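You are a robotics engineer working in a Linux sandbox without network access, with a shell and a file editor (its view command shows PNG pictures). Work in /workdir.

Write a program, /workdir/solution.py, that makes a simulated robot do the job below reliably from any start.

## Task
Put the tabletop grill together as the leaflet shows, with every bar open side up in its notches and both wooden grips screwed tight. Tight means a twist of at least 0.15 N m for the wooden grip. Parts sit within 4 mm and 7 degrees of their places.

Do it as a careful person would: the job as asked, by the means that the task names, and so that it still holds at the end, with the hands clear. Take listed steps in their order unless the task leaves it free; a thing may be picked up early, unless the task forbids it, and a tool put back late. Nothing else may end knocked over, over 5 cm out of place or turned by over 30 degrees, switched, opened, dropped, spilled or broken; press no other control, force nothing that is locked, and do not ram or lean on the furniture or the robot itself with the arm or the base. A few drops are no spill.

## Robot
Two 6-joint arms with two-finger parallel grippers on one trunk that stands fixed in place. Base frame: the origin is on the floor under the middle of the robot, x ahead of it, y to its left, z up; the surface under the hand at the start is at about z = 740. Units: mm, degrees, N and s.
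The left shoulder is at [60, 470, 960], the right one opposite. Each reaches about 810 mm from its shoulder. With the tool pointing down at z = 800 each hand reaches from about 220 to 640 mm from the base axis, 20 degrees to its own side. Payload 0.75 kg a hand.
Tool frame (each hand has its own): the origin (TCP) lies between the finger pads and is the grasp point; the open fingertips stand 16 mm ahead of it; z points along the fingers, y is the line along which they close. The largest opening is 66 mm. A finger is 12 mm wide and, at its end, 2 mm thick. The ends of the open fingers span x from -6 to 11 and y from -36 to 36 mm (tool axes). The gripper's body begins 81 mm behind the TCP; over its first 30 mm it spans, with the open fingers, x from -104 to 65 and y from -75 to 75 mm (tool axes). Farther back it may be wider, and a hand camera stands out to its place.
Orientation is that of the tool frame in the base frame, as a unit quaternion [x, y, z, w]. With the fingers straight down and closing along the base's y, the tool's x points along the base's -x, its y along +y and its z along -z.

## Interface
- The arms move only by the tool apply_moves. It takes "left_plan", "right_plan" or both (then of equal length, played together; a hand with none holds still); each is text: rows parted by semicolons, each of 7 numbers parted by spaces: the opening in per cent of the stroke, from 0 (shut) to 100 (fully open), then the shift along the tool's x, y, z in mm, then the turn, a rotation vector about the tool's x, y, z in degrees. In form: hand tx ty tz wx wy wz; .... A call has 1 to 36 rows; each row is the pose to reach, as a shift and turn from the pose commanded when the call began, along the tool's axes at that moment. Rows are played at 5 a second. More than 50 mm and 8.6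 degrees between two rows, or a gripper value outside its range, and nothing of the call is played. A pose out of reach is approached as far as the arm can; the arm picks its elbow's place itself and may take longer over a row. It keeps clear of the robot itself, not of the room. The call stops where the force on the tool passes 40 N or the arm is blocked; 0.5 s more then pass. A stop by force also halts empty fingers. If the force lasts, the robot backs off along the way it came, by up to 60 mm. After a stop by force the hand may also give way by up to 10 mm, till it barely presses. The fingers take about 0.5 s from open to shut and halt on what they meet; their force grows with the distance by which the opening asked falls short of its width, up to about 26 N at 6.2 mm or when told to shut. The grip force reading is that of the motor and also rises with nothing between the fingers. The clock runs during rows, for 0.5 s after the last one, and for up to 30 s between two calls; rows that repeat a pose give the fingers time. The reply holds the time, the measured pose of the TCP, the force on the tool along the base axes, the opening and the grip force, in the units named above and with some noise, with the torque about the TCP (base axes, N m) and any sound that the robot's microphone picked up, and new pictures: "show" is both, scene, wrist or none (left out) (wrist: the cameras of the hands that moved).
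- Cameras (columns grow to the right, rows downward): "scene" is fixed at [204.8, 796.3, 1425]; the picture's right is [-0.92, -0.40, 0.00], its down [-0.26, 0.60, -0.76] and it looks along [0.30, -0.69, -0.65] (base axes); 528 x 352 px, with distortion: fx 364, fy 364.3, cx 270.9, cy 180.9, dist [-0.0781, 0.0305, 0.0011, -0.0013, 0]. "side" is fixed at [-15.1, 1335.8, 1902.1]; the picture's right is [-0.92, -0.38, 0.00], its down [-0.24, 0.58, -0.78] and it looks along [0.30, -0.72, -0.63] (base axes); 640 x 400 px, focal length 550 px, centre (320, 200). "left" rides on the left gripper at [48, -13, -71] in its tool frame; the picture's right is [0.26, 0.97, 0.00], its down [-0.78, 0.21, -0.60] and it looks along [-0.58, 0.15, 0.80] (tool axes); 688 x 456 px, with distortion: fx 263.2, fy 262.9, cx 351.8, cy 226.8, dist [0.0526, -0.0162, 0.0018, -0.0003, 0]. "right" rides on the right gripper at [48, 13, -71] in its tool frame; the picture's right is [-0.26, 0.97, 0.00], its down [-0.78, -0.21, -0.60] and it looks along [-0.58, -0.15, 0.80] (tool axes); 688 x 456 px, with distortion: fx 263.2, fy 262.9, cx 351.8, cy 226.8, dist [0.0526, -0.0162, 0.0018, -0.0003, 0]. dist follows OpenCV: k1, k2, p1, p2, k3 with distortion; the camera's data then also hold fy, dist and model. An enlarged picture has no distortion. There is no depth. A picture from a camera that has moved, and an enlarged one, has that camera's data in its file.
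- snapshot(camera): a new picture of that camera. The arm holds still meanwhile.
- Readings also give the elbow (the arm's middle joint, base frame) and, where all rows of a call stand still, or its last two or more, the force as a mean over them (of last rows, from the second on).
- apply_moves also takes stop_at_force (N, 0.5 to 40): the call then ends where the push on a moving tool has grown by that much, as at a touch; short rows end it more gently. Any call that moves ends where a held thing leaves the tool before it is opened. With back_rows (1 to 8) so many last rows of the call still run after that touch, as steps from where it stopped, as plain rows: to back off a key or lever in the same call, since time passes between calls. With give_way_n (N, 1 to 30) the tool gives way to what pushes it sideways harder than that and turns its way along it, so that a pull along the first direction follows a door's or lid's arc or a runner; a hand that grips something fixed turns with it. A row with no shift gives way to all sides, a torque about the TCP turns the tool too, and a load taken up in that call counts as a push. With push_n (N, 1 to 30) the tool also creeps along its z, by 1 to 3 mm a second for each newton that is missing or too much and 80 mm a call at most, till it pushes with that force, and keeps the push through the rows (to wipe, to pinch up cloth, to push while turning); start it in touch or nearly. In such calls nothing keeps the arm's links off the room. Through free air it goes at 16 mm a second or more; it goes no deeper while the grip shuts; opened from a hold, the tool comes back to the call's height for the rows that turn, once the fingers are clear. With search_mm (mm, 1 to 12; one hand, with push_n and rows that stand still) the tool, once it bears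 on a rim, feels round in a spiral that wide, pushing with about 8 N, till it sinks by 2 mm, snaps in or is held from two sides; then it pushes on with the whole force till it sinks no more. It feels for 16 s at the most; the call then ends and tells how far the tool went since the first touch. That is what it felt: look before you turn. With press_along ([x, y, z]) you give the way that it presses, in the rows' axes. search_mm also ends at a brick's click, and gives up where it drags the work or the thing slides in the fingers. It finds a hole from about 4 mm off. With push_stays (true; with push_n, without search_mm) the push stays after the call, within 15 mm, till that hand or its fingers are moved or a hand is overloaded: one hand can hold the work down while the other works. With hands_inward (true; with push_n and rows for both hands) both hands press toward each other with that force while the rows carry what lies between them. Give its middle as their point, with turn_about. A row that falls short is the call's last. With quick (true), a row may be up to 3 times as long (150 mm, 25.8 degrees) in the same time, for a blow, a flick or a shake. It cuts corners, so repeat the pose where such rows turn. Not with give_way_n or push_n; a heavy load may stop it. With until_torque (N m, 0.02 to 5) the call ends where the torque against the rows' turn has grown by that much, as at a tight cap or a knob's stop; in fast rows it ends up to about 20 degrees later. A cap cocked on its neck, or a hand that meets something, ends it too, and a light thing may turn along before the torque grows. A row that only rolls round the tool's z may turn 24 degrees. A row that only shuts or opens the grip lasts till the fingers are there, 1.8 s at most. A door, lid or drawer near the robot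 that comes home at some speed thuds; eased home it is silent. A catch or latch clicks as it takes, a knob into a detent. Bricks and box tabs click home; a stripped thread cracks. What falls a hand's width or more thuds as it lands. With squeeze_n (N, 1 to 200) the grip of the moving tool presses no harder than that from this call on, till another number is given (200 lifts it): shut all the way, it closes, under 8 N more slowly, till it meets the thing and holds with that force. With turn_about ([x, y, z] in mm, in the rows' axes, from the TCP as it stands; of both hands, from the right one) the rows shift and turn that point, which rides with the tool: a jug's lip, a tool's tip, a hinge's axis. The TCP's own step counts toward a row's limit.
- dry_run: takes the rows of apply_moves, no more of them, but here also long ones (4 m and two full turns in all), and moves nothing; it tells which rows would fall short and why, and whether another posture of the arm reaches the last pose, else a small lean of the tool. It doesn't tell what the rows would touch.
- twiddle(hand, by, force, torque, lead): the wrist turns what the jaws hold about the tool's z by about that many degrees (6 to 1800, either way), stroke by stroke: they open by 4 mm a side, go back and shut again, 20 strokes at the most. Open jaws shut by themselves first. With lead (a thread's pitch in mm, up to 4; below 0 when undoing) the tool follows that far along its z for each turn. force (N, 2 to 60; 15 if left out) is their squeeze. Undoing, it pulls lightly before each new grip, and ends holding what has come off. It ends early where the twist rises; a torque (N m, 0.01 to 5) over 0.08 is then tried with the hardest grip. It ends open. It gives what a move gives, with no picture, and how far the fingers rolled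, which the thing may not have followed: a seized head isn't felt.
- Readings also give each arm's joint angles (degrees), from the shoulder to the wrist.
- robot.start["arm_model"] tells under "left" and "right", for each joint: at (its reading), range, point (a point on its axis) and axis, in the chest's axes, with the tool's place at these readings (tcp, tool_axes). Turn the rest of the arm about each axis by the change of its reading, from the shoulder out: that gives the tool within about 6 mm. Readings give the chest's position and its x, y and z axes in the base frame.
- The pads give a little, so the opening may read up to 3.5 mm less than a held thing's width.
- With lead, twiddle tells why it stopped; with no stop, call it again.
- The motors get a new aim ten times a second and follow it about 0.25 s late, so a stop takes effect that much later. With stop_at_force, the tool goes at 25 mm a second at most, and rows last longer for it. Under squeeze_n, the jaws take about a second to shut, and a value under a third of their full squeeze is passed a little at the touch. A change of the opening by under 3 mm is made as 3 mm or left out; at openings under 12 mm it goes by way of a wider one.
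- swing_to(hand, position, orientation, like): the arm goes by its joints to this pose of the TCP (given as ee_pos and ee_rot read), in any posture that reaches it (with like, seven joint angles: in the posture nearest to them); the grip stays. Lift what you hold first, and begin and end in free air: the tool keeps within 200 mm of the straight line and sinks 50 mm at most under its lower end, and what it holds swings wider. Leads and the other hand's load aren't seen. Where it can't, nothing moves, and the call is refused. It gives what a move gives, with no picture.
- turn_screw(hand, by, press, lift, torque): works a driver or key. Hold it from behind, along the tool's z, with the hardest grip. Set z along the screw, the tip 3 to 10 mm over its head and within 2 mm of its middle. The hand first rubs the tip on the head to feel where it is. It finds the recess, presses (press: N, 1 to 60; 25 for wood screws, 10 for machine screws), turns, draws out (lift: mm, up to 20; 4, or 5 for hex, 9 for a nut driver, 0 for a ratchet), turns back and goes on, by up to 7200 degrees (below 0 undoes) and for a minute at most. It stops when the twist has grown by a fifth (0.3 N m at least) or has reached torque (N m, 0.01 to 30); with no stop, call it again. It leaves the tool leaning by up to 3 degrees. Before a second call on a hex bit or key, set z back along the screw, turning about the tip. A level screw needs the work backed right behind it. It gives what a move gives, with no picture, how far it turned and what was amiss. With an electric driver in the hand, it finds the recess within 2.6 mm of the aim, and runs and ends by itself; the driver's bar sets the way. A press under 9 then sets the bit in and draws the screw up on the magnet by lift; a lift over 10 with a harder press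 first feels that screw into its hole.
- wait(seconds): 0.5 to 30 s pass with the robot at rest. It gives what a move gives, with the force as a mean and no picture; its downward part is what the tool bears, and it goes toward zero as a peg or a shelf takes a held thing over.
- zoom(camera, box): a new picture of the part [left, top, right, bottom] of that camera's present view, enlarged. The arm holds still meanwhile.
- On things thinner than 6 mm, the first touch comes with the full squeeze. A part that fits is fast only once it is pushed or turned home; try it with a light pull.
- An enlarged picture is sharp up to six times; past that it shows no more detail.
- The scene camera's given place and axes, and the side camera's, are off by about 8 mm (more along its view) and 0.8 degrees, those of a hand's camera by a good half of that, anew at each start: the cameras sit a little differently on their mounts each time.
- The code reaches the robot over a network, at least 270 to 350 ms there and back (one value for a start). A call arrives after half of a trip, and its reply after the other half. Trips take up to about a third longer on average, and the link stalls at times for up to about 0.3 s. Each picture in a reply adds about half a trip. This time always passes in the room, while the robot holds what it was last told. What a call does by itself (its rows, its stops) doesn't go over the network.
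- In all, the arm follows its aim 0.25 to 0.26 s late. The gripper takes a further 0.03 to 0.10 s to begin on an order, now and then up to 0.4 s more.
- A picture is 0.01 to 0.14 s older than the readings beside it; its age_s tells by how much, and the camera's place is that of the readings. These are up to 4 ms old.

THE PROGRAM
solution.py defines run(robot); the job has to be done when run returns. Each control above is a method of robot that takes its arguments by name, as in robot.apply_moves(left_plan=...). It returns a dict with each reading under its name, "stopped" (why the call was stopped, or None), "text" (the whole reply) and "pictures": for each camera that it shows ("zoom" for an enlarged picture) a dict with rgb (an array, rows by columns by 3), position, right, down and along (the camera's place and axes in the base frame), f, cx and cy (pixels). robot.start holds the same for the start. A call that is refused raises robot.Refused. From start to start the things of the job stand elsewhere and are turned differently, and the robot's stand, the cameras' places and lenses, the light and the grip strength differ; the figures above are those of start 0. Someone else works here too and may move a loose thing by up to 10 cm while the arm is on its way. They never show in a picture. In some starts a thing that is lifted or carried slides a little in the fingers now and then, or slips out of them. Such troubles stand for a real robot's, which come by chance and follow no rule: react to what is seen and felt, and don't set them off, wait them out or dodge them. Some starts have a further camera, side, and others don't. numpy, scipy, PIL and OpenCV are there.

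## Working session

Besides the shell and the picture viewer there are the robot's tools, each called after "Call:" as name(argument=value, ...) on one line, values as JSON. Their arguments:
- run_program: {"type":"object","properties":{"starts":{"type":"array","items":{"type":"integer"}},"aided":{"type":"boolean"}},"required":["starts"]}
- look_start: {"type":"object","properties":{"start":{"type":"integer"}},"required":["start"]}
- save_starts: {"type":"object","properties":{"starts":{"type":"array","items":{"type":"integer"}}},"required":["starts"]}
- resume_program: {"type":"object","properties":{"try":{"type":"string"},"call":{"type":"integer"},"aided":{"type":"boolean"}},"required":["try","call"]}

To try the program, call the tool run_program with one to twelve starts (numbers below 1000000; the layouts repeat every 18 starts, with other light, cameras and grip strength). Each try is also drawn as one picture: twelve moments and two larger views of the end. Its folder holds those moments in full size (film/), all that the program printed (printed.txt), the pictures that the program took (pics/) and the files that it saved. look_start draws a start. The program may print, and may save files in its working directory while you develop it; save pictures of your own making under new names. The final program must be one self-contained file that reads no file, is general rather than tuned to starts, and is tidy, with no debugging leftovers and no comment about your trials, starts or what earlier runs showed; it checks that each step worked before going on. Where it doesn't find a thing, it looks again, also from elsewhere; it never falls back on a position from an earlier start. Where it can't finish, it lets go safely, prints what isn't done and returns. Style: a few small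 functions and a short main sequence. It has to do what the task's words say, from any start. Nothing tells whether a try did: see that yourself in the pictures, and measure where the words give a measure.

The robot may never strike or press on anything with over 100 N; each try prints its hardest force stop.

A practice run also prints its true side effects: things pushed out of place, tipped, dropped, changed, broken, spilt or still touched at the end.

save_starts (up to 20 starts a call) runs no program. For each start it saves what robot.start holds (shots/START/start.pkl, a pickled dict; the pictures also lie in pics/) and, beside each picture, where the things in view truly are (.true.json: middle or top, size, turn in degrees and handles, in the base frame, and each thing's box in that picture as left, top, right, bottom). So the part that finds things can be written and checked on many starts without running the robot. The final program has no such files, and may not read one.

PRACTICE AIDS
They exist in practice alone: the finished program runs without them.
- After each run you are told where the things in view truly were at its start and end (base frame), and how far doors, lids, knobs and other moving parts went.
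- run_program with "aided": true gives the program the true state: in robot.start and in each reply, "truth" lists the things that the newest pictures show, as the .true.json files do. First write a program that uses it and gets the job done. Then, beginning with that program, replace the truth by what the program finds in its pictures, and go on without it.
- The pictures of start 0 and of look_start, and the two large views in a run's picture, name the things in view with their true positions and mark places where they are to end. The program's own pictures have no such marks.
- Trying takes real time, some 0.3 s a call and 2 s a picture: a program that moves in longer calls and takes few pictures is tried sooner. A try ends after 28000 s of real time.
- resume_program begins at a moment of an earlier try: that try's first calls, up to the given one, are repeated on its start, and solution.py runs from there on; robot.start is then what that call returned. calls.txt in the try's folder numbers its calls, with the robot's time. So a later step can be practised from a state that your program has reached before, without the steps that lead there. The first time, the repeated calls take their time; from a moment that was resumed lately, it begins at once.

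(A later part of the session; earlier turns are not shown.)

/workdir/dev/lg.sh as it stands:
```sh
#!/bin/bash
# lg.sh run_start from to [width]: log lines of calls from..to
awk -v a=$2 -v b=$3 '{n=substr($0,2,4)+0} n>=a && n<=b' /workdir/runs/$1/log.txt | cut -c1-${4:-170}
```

```bash
cd /workdir; for s in 128 133 139; do f=runs/033_start$s; n=$(grep -a "slid off" $f/log.txt | head -1 | cut -c2-5); echo "== $s at $n"; dev/lg.sh 033_start$s $((n-14)) $((n+45)) 170 | grep -av "    move\|    nudge\|  see \|  text\|    held" | cut -c1-170 | head -48; done
```

```text
== 128 at  719
[ 706  1374]   roll right 147->-159 tcp [-2.55  0.94 55.21] w 34.2 T 0.0 F [-2.8, -3.8, -1.3]
[ 709  1381]   roll right -160->148 tcp [-0.36  0.37 53.98] w 26.2 T 0.04 F [4.3, 2.0, 0.3]
[ 711  1386]   roll right 148->-159 tcp [-1.77  1.03 56.06] w 34.2 T 0.0 F [-5.0, -4.4, -2.6]
[ 715  1396]   roll right -159->147 tcp [ 1.17 -0.91 53.24] w 26.2 T 0.06 F [1.3, 0.7, 0.8]
[ 717  1400]   roll right 148->-159 tcp [-1.14  0.14 55.72] w 34.2 T -0.04 F [-2.8, -2.3, -0.5]
[ 719  1404] STOPPED apply_moves stopped in row 6 (right hand): the held thing left the tool; the commanded pose is now the measured one
[ 719  1404]   roll right -160->-78 tcp [11.54 10.69 56.94] w 0.0 T -0.01 F [4.2, 4.1, 0.0]
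[ 719  1404] TROUBLE the fingers have slid off the wooden grip
[ 726  1421] route grip16 2.7 right [  0.  -0.   0.   4.   0. -37.] goal
[ 740  1442] STOPPED apply_moves stopped in row 3 (right hand): the torque grew by the amount asked; the commanded pose is now the measured one
[ 740  1442]   roll right -33->-27 tcp [ 1.52 -0.71 56.72] w 26.2 T -0.24 F [4.5, 5.5, 1.9]
[ 741  1444]   roll right -27->-25 tcp [ 1.74 -0.9  56.72] w 26.0 T 0.2 F [-0.9, -1.0, 0.0]
[ 742  1444]   roll right -25->-21 tcp [ 1.66 -1.   56.72] w 26.0 T 0.25 F [2.3, 1.5, 0.0]
[ 743  1446]   roll right -21->-17 tcp [ 1.66 -1.2  56.72] w 26.0 T 0.29 F [-1.8, -2.9, 0.2]
[ 744  1446]   roll right -17->-13 tcp [ 2.45 -1.7  56.95] w 26.0 T 0.21 F [-5.1, -3.9, -0.6]
[ 744  1446] SCREWED True
[ 751  1455]   hunt grip16 2 c=[ 420.  -135.7  784.5] yaw=88.0 tilt=0.4 seat1 [0.29 0.23 0.   0.59 0.39 0.31]
[ 751  1455] relocated grip16 c=[ 420.  -135.7  784.5] yaw=88.0 tilt=0.4 seat1 [0.29 0.23 0.   0.59 0.39 0.31]
[ 751  1455] PUT grip16 c=[ 420.  -135.7  784.5] yaw=88.0 tilt=0.4 seat1 [0.29 0.23 0.   0.59 0.39 0.31]
[ 751  1455] INSPECT
[ 760  1479] END firebox0 c=[426.2  31.5 787.6] yaw=-92.0 tilt=0.0
[ 760  1479] END board1 c=[ 444.7 -296.2  749.7] yaw=-0.4 tilt=0.0
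[ 760  1479] END rack2 c=[440.1 365.9 750.9] yaw=-0.0 tilt=0.0
[ 760  1479] END pan3 c=[444.3  32.3 808.5] yaw=-91.9 tilt=0.4 seat0 [ 0.34  0.03  0.09 -1.41  0.71 -0.33]
[ 760  1479] END cup4 c=[348.6  34.9 776.4] yaw=-2.1 tilt=0.3 seat0 [-0.12 -0.29 -0.04  0.93  0.59  0.32]
[ 760  1479] END gutter5 c=[356.5  34.9 826.6] yaw=-92.0 tilt=0.1 seat0 [-0.    0.09  0.05 -0.91  0.26 -0.06]
[ 760  1479] END bearer6 c=[394.   33.1 830.9] yaw=88.0 tilt=0.0 seat1 [ 0.05 -0.    0.03  0.43 -0.32  0.28]
[ 760  1479] END bearer7 c=[493.7  29.4 830.9] yaw=-92.0 tilt=0.4 seat0 [-0.38 -0.01 -0.01 -0.19 -0.06  0.32]
[ 760  1479] END bar8 c=[447.3  90.8 845.8] yaw=-2.0 tilt=1.3 seat1 [ 1.27 -0.11  0.    1.54  0.07 -0.92]
[ 760  1479] END bar9 c=[442.8   1.3 846.1] yaw=177.8 tilt=0.1 seat4 [ 0.04  0.06 -0.15 -0.2  -0.36 -0.56]
[ 760  1479] END bar10 c=[441.4 -58.7 846.5] yaw=177.8 tilt=0.5 seat6 [-0.5  -0.01 -0.16 -0.96 -0.43 -0.27]
[ 760  1479] END bar11 c=[442.9 -29.  846.3] yaw=-2.0 tilt=0.3 seat5 [ 0.29 -0.01  0.01  1.39  0.13 -0.4 ]
[ 760  1479] END bar12 c=[444.2  31.2 846.5] yaw=-2.1 tilt=0.4 seat3 [ 0.41 -0.18 -0.05  0.56  0.33 -0.23]
[ 760  1479] END bar13 c=[448.4 120.  845.5] yaw=-1.9 tilt=0.7 seat0 [ 0.7   0.    0.12  1.61 -0.78 -1.21]
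[ 760  1479] END bar14 c=[444.5  60.8 846. ] yaw=-2.0 tilt=2.3 seat2 [-2.28 -0.14  0.01 -0.14 -0.37 -0.66]
[ 760  1479] END grip15 c=[431.6 200.  784.6] yaw=-92.0 tilt=0.1 seat0 [-0.1  -0.11 -0.01 -0.48 -0.59  0.56]
[ 760  1479] END grip16 c=[ 419.9 -135.8  784.5] yaw=88.0 tilt=0.5 seat1 [ 0.34  0.33 -0.01  0.36  0.45  0.37]
[ 760  1479] left trim [-0.06  0.08 -0.05  0.11  0.01 -0.2 ]
[ 760  1479] right trim [ 0.05  0.12  0.06 -0.05 -0.07 -0.01]
[ 760  1479] cpu 241.465185817
== 133 at  766
[ 753  1456]   roll left -160->148 tcp [-0.68 -0.33 54.  ] w 26.2 T 0.07 F [-5.7, 1.7, 0.2]
[ 755  1461]   roll left 148->-159 tcp [-1.3   0.56 56.79] w 34.3 T -0.06 F [3.6, -0.5, -1.0]
[ 757  1469]   roll left -160->147 tcp [-2.16  0.52 56.28] w 26.2 T 0.06 F [3.3, -2.8, -0.4]
[ 759  1474]   roll left 148->-159 tcp [-2.44  0.82 57.68] w 34.0 T 0.03 F [-7.4, 4.0, -1.9]
[ 762  1484]   roll left -160->147 tcp [-1.05 -0.33 52.48] w 26.2 T 0.13 F [13.2, -6.2, -0.2]
[ 764  1489]   roll left 147->-159 tcp [-0.96  1.28 55.76] w 34.3 T -0.01 F [-10.7, 6.1, -1.9]
[ 766  1492] STOPPED apply_moves stopped in row 4 (left hand): the torque grew by the amount asked; the commanded pose is now the measured one
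[ 766  1492]   roll left -160->-129 tcp [ 5.48  7.91 57.  ] w 7.6 T 0.05 F [5.5, -6.2, 1.9]
[ 766  1492] TROUBLE the fingers have slid off the wooden grip
[ 773  1510] route grip15 2.1 left [  0.  -0.   0.   4.   0. -37.] goal
[ 773  1510] route grip16 11.4 right [  0.  -0.   0.   4.   0. -37.] relay [286. -20. 757.] 1.0
[ 791  1542] STOPPED apply_moves stopped in row 2 (left hand): the torque grew by the amount asked; the commanded pose is now the measured one
[ 791  1542]   roll left -46->-44 tcp [ 0.16  0.92 57.4 ] w 25.9 T -0.27 F [-5.8, 3.5, 0.3]
[ 792  1543]   roll left -44->-42 tcp [ 0.1   0.83 57.4 ] w 25.9 T 0.26 F [-3.8, 2.1, -0.4]
[ 793  1545]   roll left -42->-38 tcp [ 0.02  0.89 57.4 ] w 26.2 T 0.19 F [0.5, 0.3, 1.3]
[ 794  1546]   roll left -38->-34 tcp [-0.18  0.78 57.09] w 26.2 T 0.27 F [14.1, -7.9, 6.3]
[ 795  1547]   roll left -34->-30 tcp [ 0.27  0.36 57.41] w 26.2 T 0.29 F [-8.2, 4.2, -0.4]
[ 795  1547] SCREWED True
[ 802  1555]   hunt grip15 2 c=[542.9 211.  784.1] yaw=19.6 tilt=0.2 seat0 [ 0.14 -0.13  0.05 -0.2  -0.06  0.13]
[ 802  1555] relocated grip15 c=[542.9 211.  784.1] yaw=19.6 tilt=0.2 seat0 [ 0.14 -0.13  0.05 -0.2  -0.06  0.13]
[ 802  1555] PUT grip15 c=[542.9 211.  784.1] yaw=19.6 tilt=0.2 seat0 [ 0.14 -0.13  0.05 -0.2  -0.06  0.13]
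[ 802  1555] route grip16 0.5 right [  0.  -0.   0.   4.   0. -37.] goal
[ 802  1555] pick grip16 c=[ 392.9 -262.2  773.6] yaw=-92.8 tilt=0.7
[ 811  1570] picked w 26.2 [0.   0.05 0.   1.13 0.   0.82]
[ 811  1570] lower grip16
== 139 at  871
[ 858  1782]   roll right -159->148 tcp [-1.45 -0.44 53.8 ] w 26.2 T 0.04 F [3.3, 1.5, 0.6]
[ 860  1788]   roll right 148->-159 tcp [-1.78  0.5  54.1 ] w 34.2 T -0.05 F [3.2, 3.0, -2.5]
[ 862  1796]   roll right -159->148 tcp [-1.61 -0.39 53.42] w 26.2 T 0.02 F [-2.4, -3.1, -2.6]
[ 864  1801]   roll right 148->-159 tcp [-1.88  0.01 53.9 ] w 34.2 T 0.0 F [2.1, 1.6, -0.9]
[ 867  1810]   roll right -159->147 tcp [-0.84 -0.25 53.57] w 26.2 T 0.22 F [-0.4, -0.5, 0.1]
[ 869  1815]   roll right 148->-159 tcp [-1.69  0.29 53.87] w 34.2 T -0.02 F [2.3, 2.3, -2.4]
[ 871  1821] STOPPED apply_moves stopped in row 7 (right hand): the held thing left the tool; the commanded pose is now the measured one
[ 871  1821]   roll right -159->-64 tcp [16.5   5.14 55.9 ] w 0.0 T 0.0 F [-2.5, -1.4, -0.4]
[ 871  1821] TROUBLE the fingers have slid off the wooden grip
[ 877  1836] route grip16 1.2 right [  0.  -0.   0.   4.   0. -37.] goal
[ 890  1857] STOPPED apply_moves stopped in row 2 (right hand): the torque grew by the amount asked; the commanded pose is now the measured one
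[ 890  1857]   roll right -42->-38 tcp [ 1.83 -0.33 56.62] w 26.4 T -0.21 F [1.4, 0.8, 0.4]
[ 891  1858]   roll right -38->-36 tcp [ 1.75 -0.22 56.61] w 26.2 T 0.19 F [4.0, 2.7, 1.2]
[ 892  1859]   roll right -36->-33 tcp [ 1.55 -0.21 56.52] w 26.2 T 0.19 F [3.2, 2.5, 1.8]
[ 893  1860]   roll right -33->-29 tcp [ 1.56 -0.32 56.5 ] w 26.2 T 0.27 F [2.0, 1.6, 2.5]
[ 894  1861]   roll right -29->-24 tcp [ 1.48 -0.33 56.49] w 26.2 T 0.23 F [3.4, 1.7, 2.1]
[ 894  1861] SCREWED True
[ 901  1870]   hunt grip16 2 c=[ 411.4 -233.3  784.6] yaw=91.9 tilt=0.3 seat1 [0.21 0.13 0.04 0.42 0.16 0.4 ]
[ 901  1870] relocated grip16 c=[ 411.4 -233.3  784.6] yaw=91.9 tilt=0.3 seat1 [0.21 0.13 0.04 0.42 0.16 0.4 ]
[ 901  1870] PUT grip16 c=[ 411.4 -233.3  784.6] yaw=91.9 tilt=0.3 seat1 [0.21 0.13 0.04 0.42 0.16 0.4 ]
[ 901  1870] INSPECT
[ 910  1896] END firebox0 c=[405.8 -65.8 787.6] yaw=-88.1 tilt=0.0
[ 910  1896] END board1 c=[ 375.  -398.9  749.7] yaw=2.6 tilt=0.0
[ 910  1896] END rack2 c=[352.6 267.8 751. ] yaw=7.3 tilt=0.0
[ 910  1896] END pan3 c=[422.6 -64.6 808.4] yaw=91.7 tilt=0.1 seat0 [-0.08  0.03 -0.2   0.66  0.63 -0.51]
[ 910  1896] END cup4 c=[327.8 -67.3 776.5] yaw=-178.1 tilt=0.5 seat0 [ 0.28  0.34 -0.03 -0.55 -1.05  0.45]
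[ 910  1896] END gutter5 c=[335.9 -67.7 826.9] yaw=-88.3 tilt=0.1 seat0 [ 0.04 -0.05 -0.18 -0.41  0.04  0.31]
[ 910  1896] END bearer6 c=[373.7 -67.3 831. ] yaw=91.9 tilt=0.1 seat1 [-0.02  0.05  0.04 -0.44 -0.35  0.38]
[ 910  1896] END bearer7 c=[473.8 -62.9 831.1] yaw=92.0 tilt=0.3 seat0 [ 0.33  0.    0.09  0.61 -0.42  0.47]
[ 910  1896] END bar8 c=[420.6  24.2 845.9] yaw=-178.2 tilt=1.0 seat0 [-1.02  0.04 -0.08 -0.27  0.39 -0.8 ]
[ 910  1896] END bar9 c=[424.7 -95.7 846.8] yaw=1.9 tilt=1.1 seat4 [-1.02  0.04 -0.02  0.36 -0.59  0.08]
[ 910  1896] END bar10 c=[ 425.2 -125.9  846.3] yaw=1.8 tilt=0.3 seat5 [-0.23  0.19 -0.1  -0.18 -0.71 -0.48]
[ 910  1896] END bar11 c=[ 426.5 -155.4  846.6] yaw=1.9 tilt=0.5 seat6 [-0.44  0.05  0.06  0.2  -0.33 -0.18]
[ 910  1896] END bar12 c=[422.4 -36.  845.2] yaw=1.8 tilt=1.0 seat2 [-1.    0.08 -0.14  0.   -0.87 -1.54]
[ 910  1896] END bar13 c=[422.4  -5.6 845.8] yaw=-178.2 tilt=0.7 seat1 [-0.75 -0.02 -0.08 -1.02  0.29 -0.89]
[ 910  1896] END bar14 c=[425.2 -65.5 846.7] yaw=2.0 tilt=0.1 seat3 [-0.05  0.1   0.09  1.92 -0.32  0.02]
[ 910  1896] END grip15 c=[400.3 102.2 784.1] yaw=-88.1 tilt=0.1 seat0 [ 0.01  0.14 -0.01 -0.16 -0.02  0.08]
[ 910  1896] END grip16 c=[ 411.3 -233.4  784.8] yaw=91.9 tilt=0.3 seat1 [-0.12  0.22  0.02  0.21  0.06  0.61]
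[ 910  1896] left trim [ 0.04  0.17 -0.01  0.03 -0.08 -0.06]
[ 910  1896] right trim [ 0.09 -0.22  0.17 -0.24 -0.32  0.12]
[ 910  1896] cpu 375.202535365
```

```bash
cd /workdir; ls runs | tail -15; wc -l src/*.py; cat dev/mk.sh; cat dev/hooks.py
```

```text
032_start115
032_start57
032_start64
032_start93
032_start99
033_start126
033_start128
033_start129
033_start130
033_start132
033_start133
033_start135
033_start139
033_start140
033_start141
   132 src/a_geom.py
   166 src/b_shapes.py
   137 src/c_vision.py
   219 src/d_world.py
    69 src/e_parts.py
   278 src/f_search.py
   183 src/g_motion.py
   238 src/h_look.py
   148 src/i_plan.py
   207 src/j_skills.py
   152 src/k_drag.py
   142 src/l_job.py
    19 src/z_main.py
  2090 total
#!/bin/bash
# mk.sh [extra files]: solution.py = sources + extras
cd /workdir; cat src/[a-z]_*.py "$@" > solution.py; python3 -c "
import ast;ast.parse(open('/workdir/solution.py').read())"; python3 -m pyflakes solution.py 2>/dev/null | head; wc -l solution.py


# ======== development hooks
import pickle, time, traceback, os
np.set_printoptions(precision=2, suppress=True, linewidth=200)
LOG = open("log.txt", "w"); MOVES = []; DRAGS = []; STATE = {"n": 0, "t": 0, "pic": 0, "world": None, "cpu": time.process_time()}
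def log(*a):
    print(f"[{STATE['n']:4d} {STATE['t']:5.0f}]", *a, file=LOG, flush=True)
def nm(t): return t.kind.name.split()[-1] + str(STATE["world"].things.index(t))
def rel(t):
    w = STATE["world"]
    if t.pose is None: return "lost"
    P = t.where(); c = carry(P, t.shape.middle[None])[0]
    s = f"c={c.round(1)} yaw={heading(P):.1f} tilt={np.degrees(np.arccos(min(1, P[2, 2]))):.1f}"
    if len(t.kind.seats) and w.box.pose is not None:
        st = step_of(inv(w.box.pose @ t.kind.seats[:, None] @ t.kind.spins).reshape(-1, 4, 4) @ P); k = (norm(st[:, 3:], axis=1) + norm(st[:, :3], axis=1) * .1).argmin()
        if norm(st[k, 3:]) < 60: s += f" seat{k // len(t.kind.spins)} {st[k]}"
    return s
LIMIT = [3000, 16]
class Abort(Exception): pass
class Spy:
    def __init__(self, robot): self.robot = robot; self.start = robot.start; self.Refused = robot.Refused
    def __getattr__(self, name):
        f = getattr(self.robot, name)
        def call(**k):
            if STATE["t"] > LIMIT[0] or STATE.get("troubles", 0) > LIMIT[1]: log("ABORT"); raise Abort()
            r = f(**k); STATE["n"] += 1; STATE["t"] = r.get("time", STATE["t"]); STATE["last"] = r
            if r.get("stopped"): log("STOPPED", name, r["stopped"])
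            extra = [l for l in r["text"].splitlines() if l.strip() and not l.startswith(("time", "left_", "right_", "chest", "left joints", "right joints"))]
            if extra and name not in ("snapshot", "zoom"): log("  text", name, extra)
            if "truth" in r and r["truth"]: STATE["truth"] = r["truth"]
            return r
        return call
def wrap(name, before=None, after=None):
    f = globals()[name]
    def g(*a, **k):
        c = before(*a, **k) if before else None
        r = f(*a, **k)
        if after: after(r, c, *a, **k)
        return r
    globals()[name] = g
def draw(world, view, tag):
    pic = view.picture; im = np.ascontiguousarray((255 * (pic.rgb / 255.) ** (1 / 1.4)).astype(np.uint8))
    for t in world.known():
        M = world.relative(view, t)[0]
        for u in pic.project(carry(M, t.shape.points[visible(pic, t.shape, M, world.screens(view, t))])):
            cv2.circle(im, tuple(int(v) for v in np.round(u * 16)), 10, (0, 255, 255) if t.kind.grasps else (0, 255, 0), -1, cv2.LINE_AA, 4)
    cv2.putText(im, f"{view_id(view)} {view.arm.name} {tag}", (4, im.shape[0] - 8), 0, .6, (255, 255, 0), 2)
    cv2.imwrite(f"v{view_id(view):04d}.jpg", im[..., ::-1], [cv2.IMWRITE_JPEG_QUALITY, 88])
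def view_id(view): return view.picture.__dict__.setdefault("n", STATE["n"])
wrap("take_picture", after=lambda r, c, *a, **k: view_id(r))
_fit = World.fit; FITS = {}
def fit_(self, view, thing, spread):
    f = _fit(self, view, thing, spread)
    if f: FITS[thing] = (f, step_of(inv(self.relative(view, thing)[0] @ shift(*thing.shape.middle)) @ f.pose @ shift(*thing.shape.middle)))
    return f
World.fit = fit_
def observed(r, c, world, view, *a):
    log("  see", view_id(view), view.arm.name, f"f{view.picture.focal[0]:.0f}", " ".join(f"{nm(t)}{'' if t in r else '!'}:{f.count}/{f.quality:.2f}/{norm(g[3:]):.1f}" for t, (f, g) in FITS.items() if f.count > 25))
    for t in world.known():
        if t.holder: log("    held", nm(t), step_of(t.pose @ t.grasp.tool), rel(t), "sd", np.sqrt(world.doubt[t.slot, t.slot].diagonal()))
    draw(world, view, "")
wrap("observe", lambda *a: FITS.clear(), observed)
wrap("hunt", after=lambda r, c, w, t, trials, views, **k: (len(trials) and log("  hunt", nm(t), len(trials), rel(t)), r and t.kind.grasps and draw(w, views[-1], "hunt")))
def nudged(r, c, w, arm, tool, marks, *a):
    e = carry(arm.tool(), marks) - carry(tool, marks); d = arm.tool()[:3, 3] - c
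    log("    nudge", arm.name, "moved", d, "err", e.mean(0), f"max {norm(e[:, :2], axis=1).max():.1f} elbow {arm.q[2]:.0f} F", STATE["last"][arm.name + "_ft_force"])
wrap("nudge", lambda w, arm, *a: arm.tool()[:3, 3], nudged)
wrap("insert", lambda w, t, *a: log("insert", nm(t), rel(t)), lambda r, c, w, t, place, *a: log("inserted", round(r, 1), nm(t), step_of(inv(place) @ t.where())))
def followed(r, c, w, arm, path, **k):
    MOVES.append((arm.name, c[0], np.array(path), arm.sense.copy(), arm.aim.copy(), arm.q.copy(), bool(arm.held), k.get("onward", False)))
    if k.get("onward"): return
    e = step_of(inv(arm.tool(path[-1])) @ arm.tool()); log("    move", arm.name, len(path), "err", arm.tool(path[-1])[:3, :3] @ e[3:], f"{norm(e[:3]):.2f}", "dq", arm.q - path[-1], "F", STATE["last"][arm.name + "_ft_force"], "w", arm.width)
wrap("follow", lambda w, arm, path, **k: (arm.q.copy(), arm.sense.copy(), arm.aim.copy()), followed)
wrap("route", after=lambda r, c, w, t, goal, *a: log("route", nm(t), f"{r.cost:.1f}", r.arm.name, step_of(turn("y", 180) @ r.grasp.tool @ shift(4, 0, 16)).round(0), "goal" if r.final else f"relay {(r.board.pose @ r.place)[:3, 3].round()} {r.place[2, 2]:.1f}"))
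wrap("pick", lambda w, t, *a: log("pick", nm(t), rel(t)), lambda r, c, w, t, arm, *a: log("picked w", arm.width, step_of(t.pose @ t.grasp.tool)))
wrap("lower", lambda w, t, *a: log("lower", nm(t)))
wrap("leave", after=lambda r, c, w, t, *a: log("PUT", nm(t), rel(t)))
wrap("relocate", after=lambda r, c, w, t, *a: log("relocated", nm(t), rel(t)))
wrap("find", lambda w, ts: [log("FIND", nm(t), t.last) for t in ts if t.pose is None])
wrap("drag", lambda w, spot, target: (log("DRAG", spot[:2, 3], w.box.pose[:2, 3], heading(w.box.pose).round(1), "to", target[:2, 3], heading(target).round(1)), w.box.pose)[1],
     lambda r, c, w, spot, target: (DRAGS.append((spot, c, target, w.box.pose)), log("DRAGGED", w.box.pose[:2, 3], heading(w.box.pose).round(1), "short", shortfall(w, w.box.pose))))
def rolled(r, c, w, arm, angle, *a, **k):
    seat = min(w.box.pose @ WOODEN_GRIP.seats, key=lambda s: norm((s - arm.tool())[:3, 3])); T = inv(seat) @ arm.tool()
    log("  roll", arm.name, f"{c:.0f}->{arm.q[5] * arm.side:.0f} tcp", T[:3, 3], "w", arm.width, "T", arm.torque[2], "F", STATE["last"][arm.name + "_ft_force"])
wrap("roll", lambda w, arm, *a, **k: arm.q[5] * arm.side, rolled)
wrap("screw_tight", after=lambda r, c, w, t, *a: log("SCREWED", r))
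wrap("verify", lambda w, t, g, *a: log("VERIFY", nm(t), g[:3, 3], g[2, 2].round(2)), lambda r, c, w, t, *a: log("verified", r, rel(t)))
wrap("reexamine", lambda w, t, *a: log("REEXAMINE", nm(t), t.misses, rel(t)))
wrap("plan_shove", lambda w, t: log("SHOVE", nm(t), rel(t)), lambda r, c, w, t: log("shove", r[0].name, (r[1] @ shift(4, 0, 16))[:3, 3], r[1][:3, 2], r[2]))
wrap("inspect", lambda w: log("INSPECT"))
wrap("put_back", lambda w, t: log("PUT_BACK", nm(t)))
wrap("let_go", lambda w, arm, *a: arm.held and log("let_go", rel(arm.held)))
wrap("survey", lambda w: STATE.update(world=w), lambda r, c, w: ([log("FOUND", nm(t), rel(t)) for t in w.things], [log(a.name, a.errors) for a in w.arms], log("edge", w.table[:, 0].min())))
_trouble = Trouble.__init__
def trouble_(self, *a): _trouble(self, *a); log("TROUBLE", *a); STATE["troubles"] = STATE.get("troubles", 0) + 1
Trouble.__init__ = trouble_
_run = run
def run(robot):
    try: _run(Spy(robot))
    except Abort: print("aborted by the development hooks")
    except Exception: log(traceback.format_exc()); raise
    finally:
        pickle.dump(MOVES, open("moves.pkl", "wb")); pickle.dump(DRAGS, open("drags.pkl", "wb")); w = STATE["world"]
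        for t in w.things: log("END", nm(t), rel(t))
        for a in w.arms: log(a.name, "trim", a.trim)
        log("cpu", time.process_time() - STATE["cpu"])
```

```bash
cd /workdir; cat src/j_skills.py
```

```text
# ---------------------------------------------------------------- picking and placing

FINGERTIPS = block((-25, 25), (-15, 15), [16])
SPIRAL = np.concatenate([circle(0, 0, 0, radius, count)[1:, :2] for radius, count in ((0, 1), (1.5, 6), (3, 9))])


def recheck(world, thing, view):
    """Makes sure of a thing in a view, or else in an enlarged one. Where it has moved much, it is found again and the plan is void."""
    before = thing.pose
    if thing not in observe(world, view):
        view = take_picture(world, view.arm, outline(thing)[1])
        if thing not in observe(world, view):
            relocate(world, thing, [(before, ANYHOW if thing.kind.grasps else LEVEL)], [view])
            if not is_at(thing, before, 6):
                raise Trouble(f"the {thing.kind.name} has moved")


def grasp_depth(thing, tool):
    """How far the fingertips reach down past the thing's top."""
    own = carry(inv(tool) @ thing.pose, thing.shape.skin)
    return 16 - own[norm(own[:, :2], axis=1) < 25, 2].min()


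def close_on(world, thing, arm, grasp):
    """Looks at a thing from just above, goes down round it and shuts the fingers; returns the tool's goal."""
    def aim():
        tools, costs = best_tools(arm, thing.kind, *as_grasped(thing.kind, thing.pose[None], grasp), obstacles(world, thing))
        if costs[0] == np.inf:
            raise Trouble("no room for the grasp")
        return tools[0]

    arm.opening = OPEN
    world.loosen(thing, (0.3, 0.3, 1, 1.5, 1.5, 0.3) if thing.kind.grasps else SLACK)
    for again in range(4):
        travel(world, arm, arm.joints(aim() @ HOVER))
        if again:
            observe(world, take_picture(world, arm))
        else:
            recheck(world, thing, take_picture(world, arm))
        tool = aim()
        gap = step_of(inv(arm.tool()) @ tool @ HOVER)
        if norm(gap[:3]) < 8 and norm(gap[3:]) < 15:
            break
    else:
        raise Trouble(f"the hand does not get over the {thing.kind.name}")
    arm.opening, depth = as_grasped(thing.kind, thing.pose[None], grasp)[1].opening, grasp_depth(thing, tool) + 4
    follow(world, arm, line(arm, arm.tool(), tool @ shift(z=-depth), 12))
    settle(world, arm, tool @ shift(z=-depth), FINGERTIPS, 1.2)
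    for left in (0.6 * depth, 0.25 * depth, -grasp.sink):
        nudge(world, arm, tool @ shift(z=-left), FINGERTIPS, 0.3)
        if (inv(arm.tool()) @ tool)[2, 3] > max(0, left) + 6.5:
            raise Trouble(f"the fingers have met something over the {thing.kind.name}")
    settle(world, arm, tool @ shift(z=grasp.sink), FINGERTIPS, 1.2)
    shut(world, arm, thing, grasp)
    return tool


def holds(arm, grasp):
    """Whether the opening suits the grasp; the pads give a little."""
    return max(grasp.width - 4, 0.3) < arm.width < grasp.width + 2.5


def shut(world, arm, thing, grasp):
    arm.squeeze = 15 if thing.kind is GREASE_CUP else FULL_SQUEEZE
    set_opening(world, arm, 0)
    width = arm.width
    if not holds(arm, grasp):
        let_go(world, arm, max(grasp.opening, min(OPEN, width + 8)))
        if thing.kind.grasps:
            thing.lose()
        else:
            world.loosen(thing, LEVEL)
        raise Trouble(f"the fingers shut to {width} mm on the {thing.kind.name}")


def pick(world, thing, arm, grasp):
    tool = close_on(world, thing, arm, grasp)
    centred = frame(step_of(inv(arm.tool()) @ tool) * (0, 1, 0, 1, 0, 1)) @ inv(grasp.tool)
    thing.holder, thing.grasp, thing.source, arm.held = arm, grasp, arm.tool() @ centred, thing
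    world.put(thing, centred, (0.7, 1, 0.7, 1, 0.4, 1))


def set_down(world, arm):
    """From here on a held part counts as standing where it is."""
    thing, arm.held = arm.held, None
    if thing:
        pose, thing.holder = thing.where(), None
        world.put(thing, pose, (2, 2, 1.5, 2, 2, 2))


def let_go(world, arm, opening):
    """Opens the fingers and draws them back."""
    set_down(world, arm)
    set_opening(world, arm, opening)
    start, arm.squeeze = arm.tool(), FULL_SQUEEZE
    follow(world, arm, line(arm, start, start @ shift(z=-30), 6))
    arm.opening = OPEN
    follow(world, arm, line(arm, arm.tool(), start @ HOVER, 15))


def outline(thing):
    """Points on a part and round it."""
    points = carry(thing.where(), thing.shape.skin[::1 + len(thing.shape.skin) // 40])
    return points, np.concatenate([points + d for d in block((-30, 30), (-30, 30), [-15])])


def watch(world, thing, board):
    """Measures how a part sits in the fingers, and the board under it, by the hand's own camera and by the other's."""
    arm, other = thing.holder, world.other(thing.holder)
    world.loosen(thing, (0.3, 4, 0.3, 3, 0.1, 3))
    views = [take_picture(world, arm)]
    matched = observe(world, views[0])
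    if thing not in matched and not holds(arm, thing.grasp):
        thing.lose()
        raise Trouble(f"the {thing.kind.name} has slipped out")
    unlike = [unit(thing.where()[:3, 0] * sign) for sign in (1, -1)] if thing.kind.spins is BOTH_WAYS else []
    for _ in range(3):
        points, around = outline(thing)
        q = viewpoint(world, other, points, (220, 480), (25, 60), unlike, thing)
        if q is None:
            break
        travel(world, other, q)
        views.append(take_picture(world, other, around))
        seen = observe(world, views[-1])
        matched += seen
        if thing in seen:
            break
        unlike.append(sight(views[-1], points.mean(0)))
        world.loosen(thing, (1, 10, 1, 6, 0.2, 6))
        if all([observe(world, view, [thing]) for view in (views[0], views[-1])]):
            break
    if board not in matched and board.bears(thing.where()):
        for view in look_over(world, other, (*board.pose[:2, 3], 170), [], enlarge=False):
            recheck(world, board, view)


def insert(world, thing, place, slack):
    """Lowers a held part until it bears; while it is over slack too high, feels round for the way in. Returns its height."""
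    arm, tool, offsets, excess = thing.holder, place @ inv(thing.pose), list(SPIRAL), 0
    span = max(25, 0.7 * thing.shape.high[0])
    marks = carry(thing.pose, block((-span, span), (-25, 25), [0]))

    def height():
        return (thing.where() - place)[2, 3]

    settle(world, arm, shift(z=height()) @ tool, marks, 0.8)
    for _ in range(40):
        before, down = height(), min(4.5, 7.5 - excess) * (excess < 6)
        if before < -8 or not down and (before < slack or len(offsets) == 1):
            break
        offsets = offsets[not down:]
        nudge(world, arm, shift(*offsets[0], before - down) @ tool, marks, 0.2 if down else 0.55)
        excess = max(0, excess + down - abs(before - height()))
    return height()


def lower(world, thing, step, slack):
    """Carries a held part to the step's place, checks on it there and lets it down. Returns how high it stays."""
    arm, target = thing.holder, step.board.pose @ step.place
    lift = shift(z=8 - obstacles(world).room(carry(target, thing.shape.skin), 5))
    travel(world, arm, arm.joints(lift @ target @ inv(thing.pose)))
    watch(world, thing, step.board)
    return insert(world, thing, step.board.pose @ step.place, slack)


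def leave(world, thing, step):
    """Lets go of a part and sees where it has come to rest."""
    let_go(world, step.arm, step.grasp.opening)
    if step.place[2, 2] < -0.3:
        return thing.lose()
    views = [take_picture(world, step.arm), take_picture(world, world.other(step.arm), outline(thing)[1])]
    relocate(world, thing, [(step.board.pose @ step.place, SEATED), (thing.pose, ANYHOW)], views)


def roll(world, arm, angle, rate, **options):
    """Turns the last joint alone; clockwise seen from above is positive."""
    end = np.r_[arm.aim[:5], angle * arm.side]
    return command(world, arm, np.linspace(arm.aim, end, int(abs(end - arm.aim)[5] / rate) + 2)[1:], **options)


def resists(world, arm):
    """Whether what the fingers hold stays so tight under further turning that they slip on it."""
    torques = []
    for _ in range(4):
        roll(world, arm, arm.aim[5] * arm.side + 4, 5)
        torques.append(arm.torque[2])
    return np.mean(torques[1:]) > 0.18


def screw_tight(world, thing, step):
    """Turns a grip that stands on its stud, stroke by stroke. True once it is tight."""
    arm, upright = step.arm, step.board.pose @ step.place @ shift(z=54) @ turn("y", 180)
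    set_down(world, arm)
    for _ in range(10):
        tight = roll(world, arm, 148, 15, until_torque=0.12) and holds(arm, step.grasp) and resists(world, arm)
        if not holds(arm, step.grasp):
            raise Trouble("the fingers have slid off the wooden grip")
        if tight:
            return True
        set_opening(world, arm, 34)
        if reason := roll(world, arm, -160, 22):
            raise Trouble(reason)
        settle(world, arm, upright @ turn("z", heading(inv(upright) @ arm.tool())), FINGERTIPS, 1.8)
        shut(world, arm, thing, step.grasp)
    return False
```

```bash
cd /workdir; cat src/l_job.py src/z_main.py; cat dev/lg.sh
```

```text
# ---------------------------------------------------------------- the job

def withdraw(world, arm, home):
    with contextlib.suppress(Trouble):
        if arm.opening < OPEN:
            let_go(world, arm, min(OPEN, max(arm.opening, arm.width + 8)))
    with contextlib.suppress(Trouble):
        if home:
            travel(world, arm, HOME)


@contextlib.contextmanager
def attempt(world):
    """After a step that fails, empty hands are drawn back, and go home if an arm was stopped, so that another try can begin."""
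    try:
        yield
    except (Trouble, ValueError) as trouble:
        print("A step failed:", trouble)
        stopped = any(arm.adrift for arm in world.arms)
        for arm in sorted(world.arms, key=lambda arm: arm.adrift):
            if not arm.held:
                withdraw(world, arm, stopped)
        if world.box.pose is None:
            raise


def occupant(world, kind, seat, within=3):
    return next((thing for thing in world.known() if thing.kind is kind and is_at(thing, world.box.pose @ seat, within)), None)


def is_done(world, kind, seat):
    thing = occupant(world, kind, seat)
    return bool(thing) and (thing.tight or kind is not WOODEN_GRIP)


def missing(world, kinds):
    return [kind.name for kind in kinds for seat in kind.seats if not is_done(world, kind, seat)]


def put_back(world, thing):
    step = step_to(world, 0, thing.holder, thing.grasp, thing.source)
    lower(world, thing, step, 6)
    leave(world, thing, step)


def next_step(world, kind, seat, spoken_for, ahead=False):
    """The part to move next for a seat, and how. One in a hand, astray in the grill or dropped goes first."""
    goal, things = world.box.pose @ seat, [thing for thing in world.things if thing.kind is kind and thing not in spoken_for]
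    for thing in [arm.held for arm in world.arms if arm.held]:
        step = thing in things and route(world, thing, goal, ahead)
        if step and step.cost < np.inf and thing.failures % 3:
            return thing, step
        put_back(world, thing)
    for thing in world.things:
        if thing.pose is not None and thing.misses > 2:
            reexamine(world, thing, [])
    find(world, things)
    options, others = [], [other for other in kind.seats if not np.allclose(other, seat)]
    seated = [occupant(world, kind, other, 8 if kind is WOODEN_GRIP else 3) for other in others]
    for thing in things:
        if thing.pose is not None and not (kind is WOODEN_GRIP and thing in seated):
            step = route(world, thing, world.box.pose @ seat, ahead)
            urgency = 100 if thing in world.riders(world.box) else 20 * (thing.failures == 1)
            options.append((step.cost + (5 if thing in seated else -urgency), thing, step))
    cost, thing, step = min(options, key=lambda option: option[0], default=(np.inf, None, None))
    if cost == np.inf:
        world.tries[kind.name] += 1 if options else 4
        hemmed = [thing for _, thing, _ in options if thing not in seated and grasp_costs(world, thing, thing.pose[None]) == np.inf]
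        if hemmed and not ahead:
            shove(world, RANDOM.choice(hemmed))
        raise Trouble(f"no {kind.name} could be taken to its place")
    return thing, step


def move_part(world, thing, step):
    """Takes a part one step on its way, to a relay or to its seat. A grip is screwed on there."""
    screwed, again = step.final and thing.kind is WOODEN_GRIP, bool(thing.holder)
    thing.failures += 1
    if screwed and is_at(thing, step.board.pose @ step.place, 8):
        close_on(world, thing, step.arm, step.grasp)
    else:
        if not again:
            pick(world, thing, step.arm, step.grasp)
        slack = 9 if screwed else 4.5 if thing.kind.spins is ALL_ROUND else 2.2
        if lower(world, thing, step, slack) > slack + 5 * again:
            raise Trouble(f"the {thing.kind.name} does not go in")
    tight = screwed and screw_tight(world, thing, step)
    leave(world, thing, step)
    thing.tight = tight
    thing.failures -= is_at(thing, step.board.pose @ step.place, 3 if step.final else 10)


def make_ready(world, kind):
    """Passes parts to the hand that is to fit them, while the empty firebox can still serve for that."""
    ready = []
    for _ in range(5 * len(kind.seats)):
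        with attempt(world):
            if len(ready) < len(kind.seats):
                thing, step = next_step(world, kind, kind.seats[len(ready)], ready, ahead=True)
                if step.final:
                    ready.append(thing)
                else:
                    move_part(world, thing, step)
    world.tries.clear()


def install(world, kind):
    """Fills a kind's seats, the farthest first, until each part is seen to sit in its place or too many tries are spent."""
    if kind is GRILL_BAR and not all(occupant(world, NOTCHED_BEARER, seat, 6) for seat in NOTCHED_BEARER.seats):
        return
    seats = kind.seats[np.argsort(-stretches(world, kind, world.box.pose)[0])]
    while world.tries[kind.name] < 3 * len(seats) + 10:
        filled = list(itertools.takewhile(lambda seat: is_done(world, kind, seat), seats))
        if len(filled) == len(seats):
            return
        world.tries[kind.name] += 1
        with attempt(world):
            move_part(world, *next_step(world, kind, seats[len(filled)], [occupant(world, kind, seat) for seat in filled]))


def assemble(world, kinds):
    """Fits what is missing of these kinds, in their order, and looks the work over."""
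    for _ in range(3):
        for kind in kinds:
            install(world, kind)
        with attempt(world):
            inspect(world)
        if not missing(world, kinds):
            return


def retire(world):
    """Sets down what a hand still holds, takes both hands away and tells what is not done."""
    for arm in world.arms:
        with contextlib.suppress(Trouble, ValueError):
            if arm.held and world.box.pose is not None:
                put_back(world, arm.held)
        withdraw(world, arm, home=True)
    left = [kind.name for kind in LEAFLET_ORDER] if world.box.pose is None else missing(world, LEAFLET_ORDER)
    print("Not done: " + ", ".join(left) if left else "The grill is put together.")


def run(robot):
    arms = [Arm(name, robot.start) for name in ("left", "right")]
    kinds = [BOX, PARTS_BOARD, BAR_RACK] + [kind for kind in LEAFLET_ORDER for _ in kind.seats]
    world = World(robot, arms, [Thing(kind) for kind in kinds])
    try:
        survey(world)
        with attempt(world):
            find(world, world.things)
        draw_near(world)
        for kind in (WOODEN_GRIP, GREASE_CUP):
            make_ready(world, kind)
        for stage in range(len(LEAFLET_ORDER)):
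            assemble(world, LEAFLET_ORDER[:stage + 1])
        if missing(world, LEAFLET_ORDER):
            world.tries.clear()
            assemble(world, LEAFLET_ORDER)
    except (Trouble, ValueError) as trouble:
        print("Stopped:", trouble)
    retire(world)
#!/bin/bash
# lg.sh run_start from to [width]: log lines of calls from..to
awk -v a=$2 -v b=$3 '{n=substr($0,2,4)+0} n>=a && n<=b' /workdir/runs/$1/log.txt | cut -c1-${4:-170}
```

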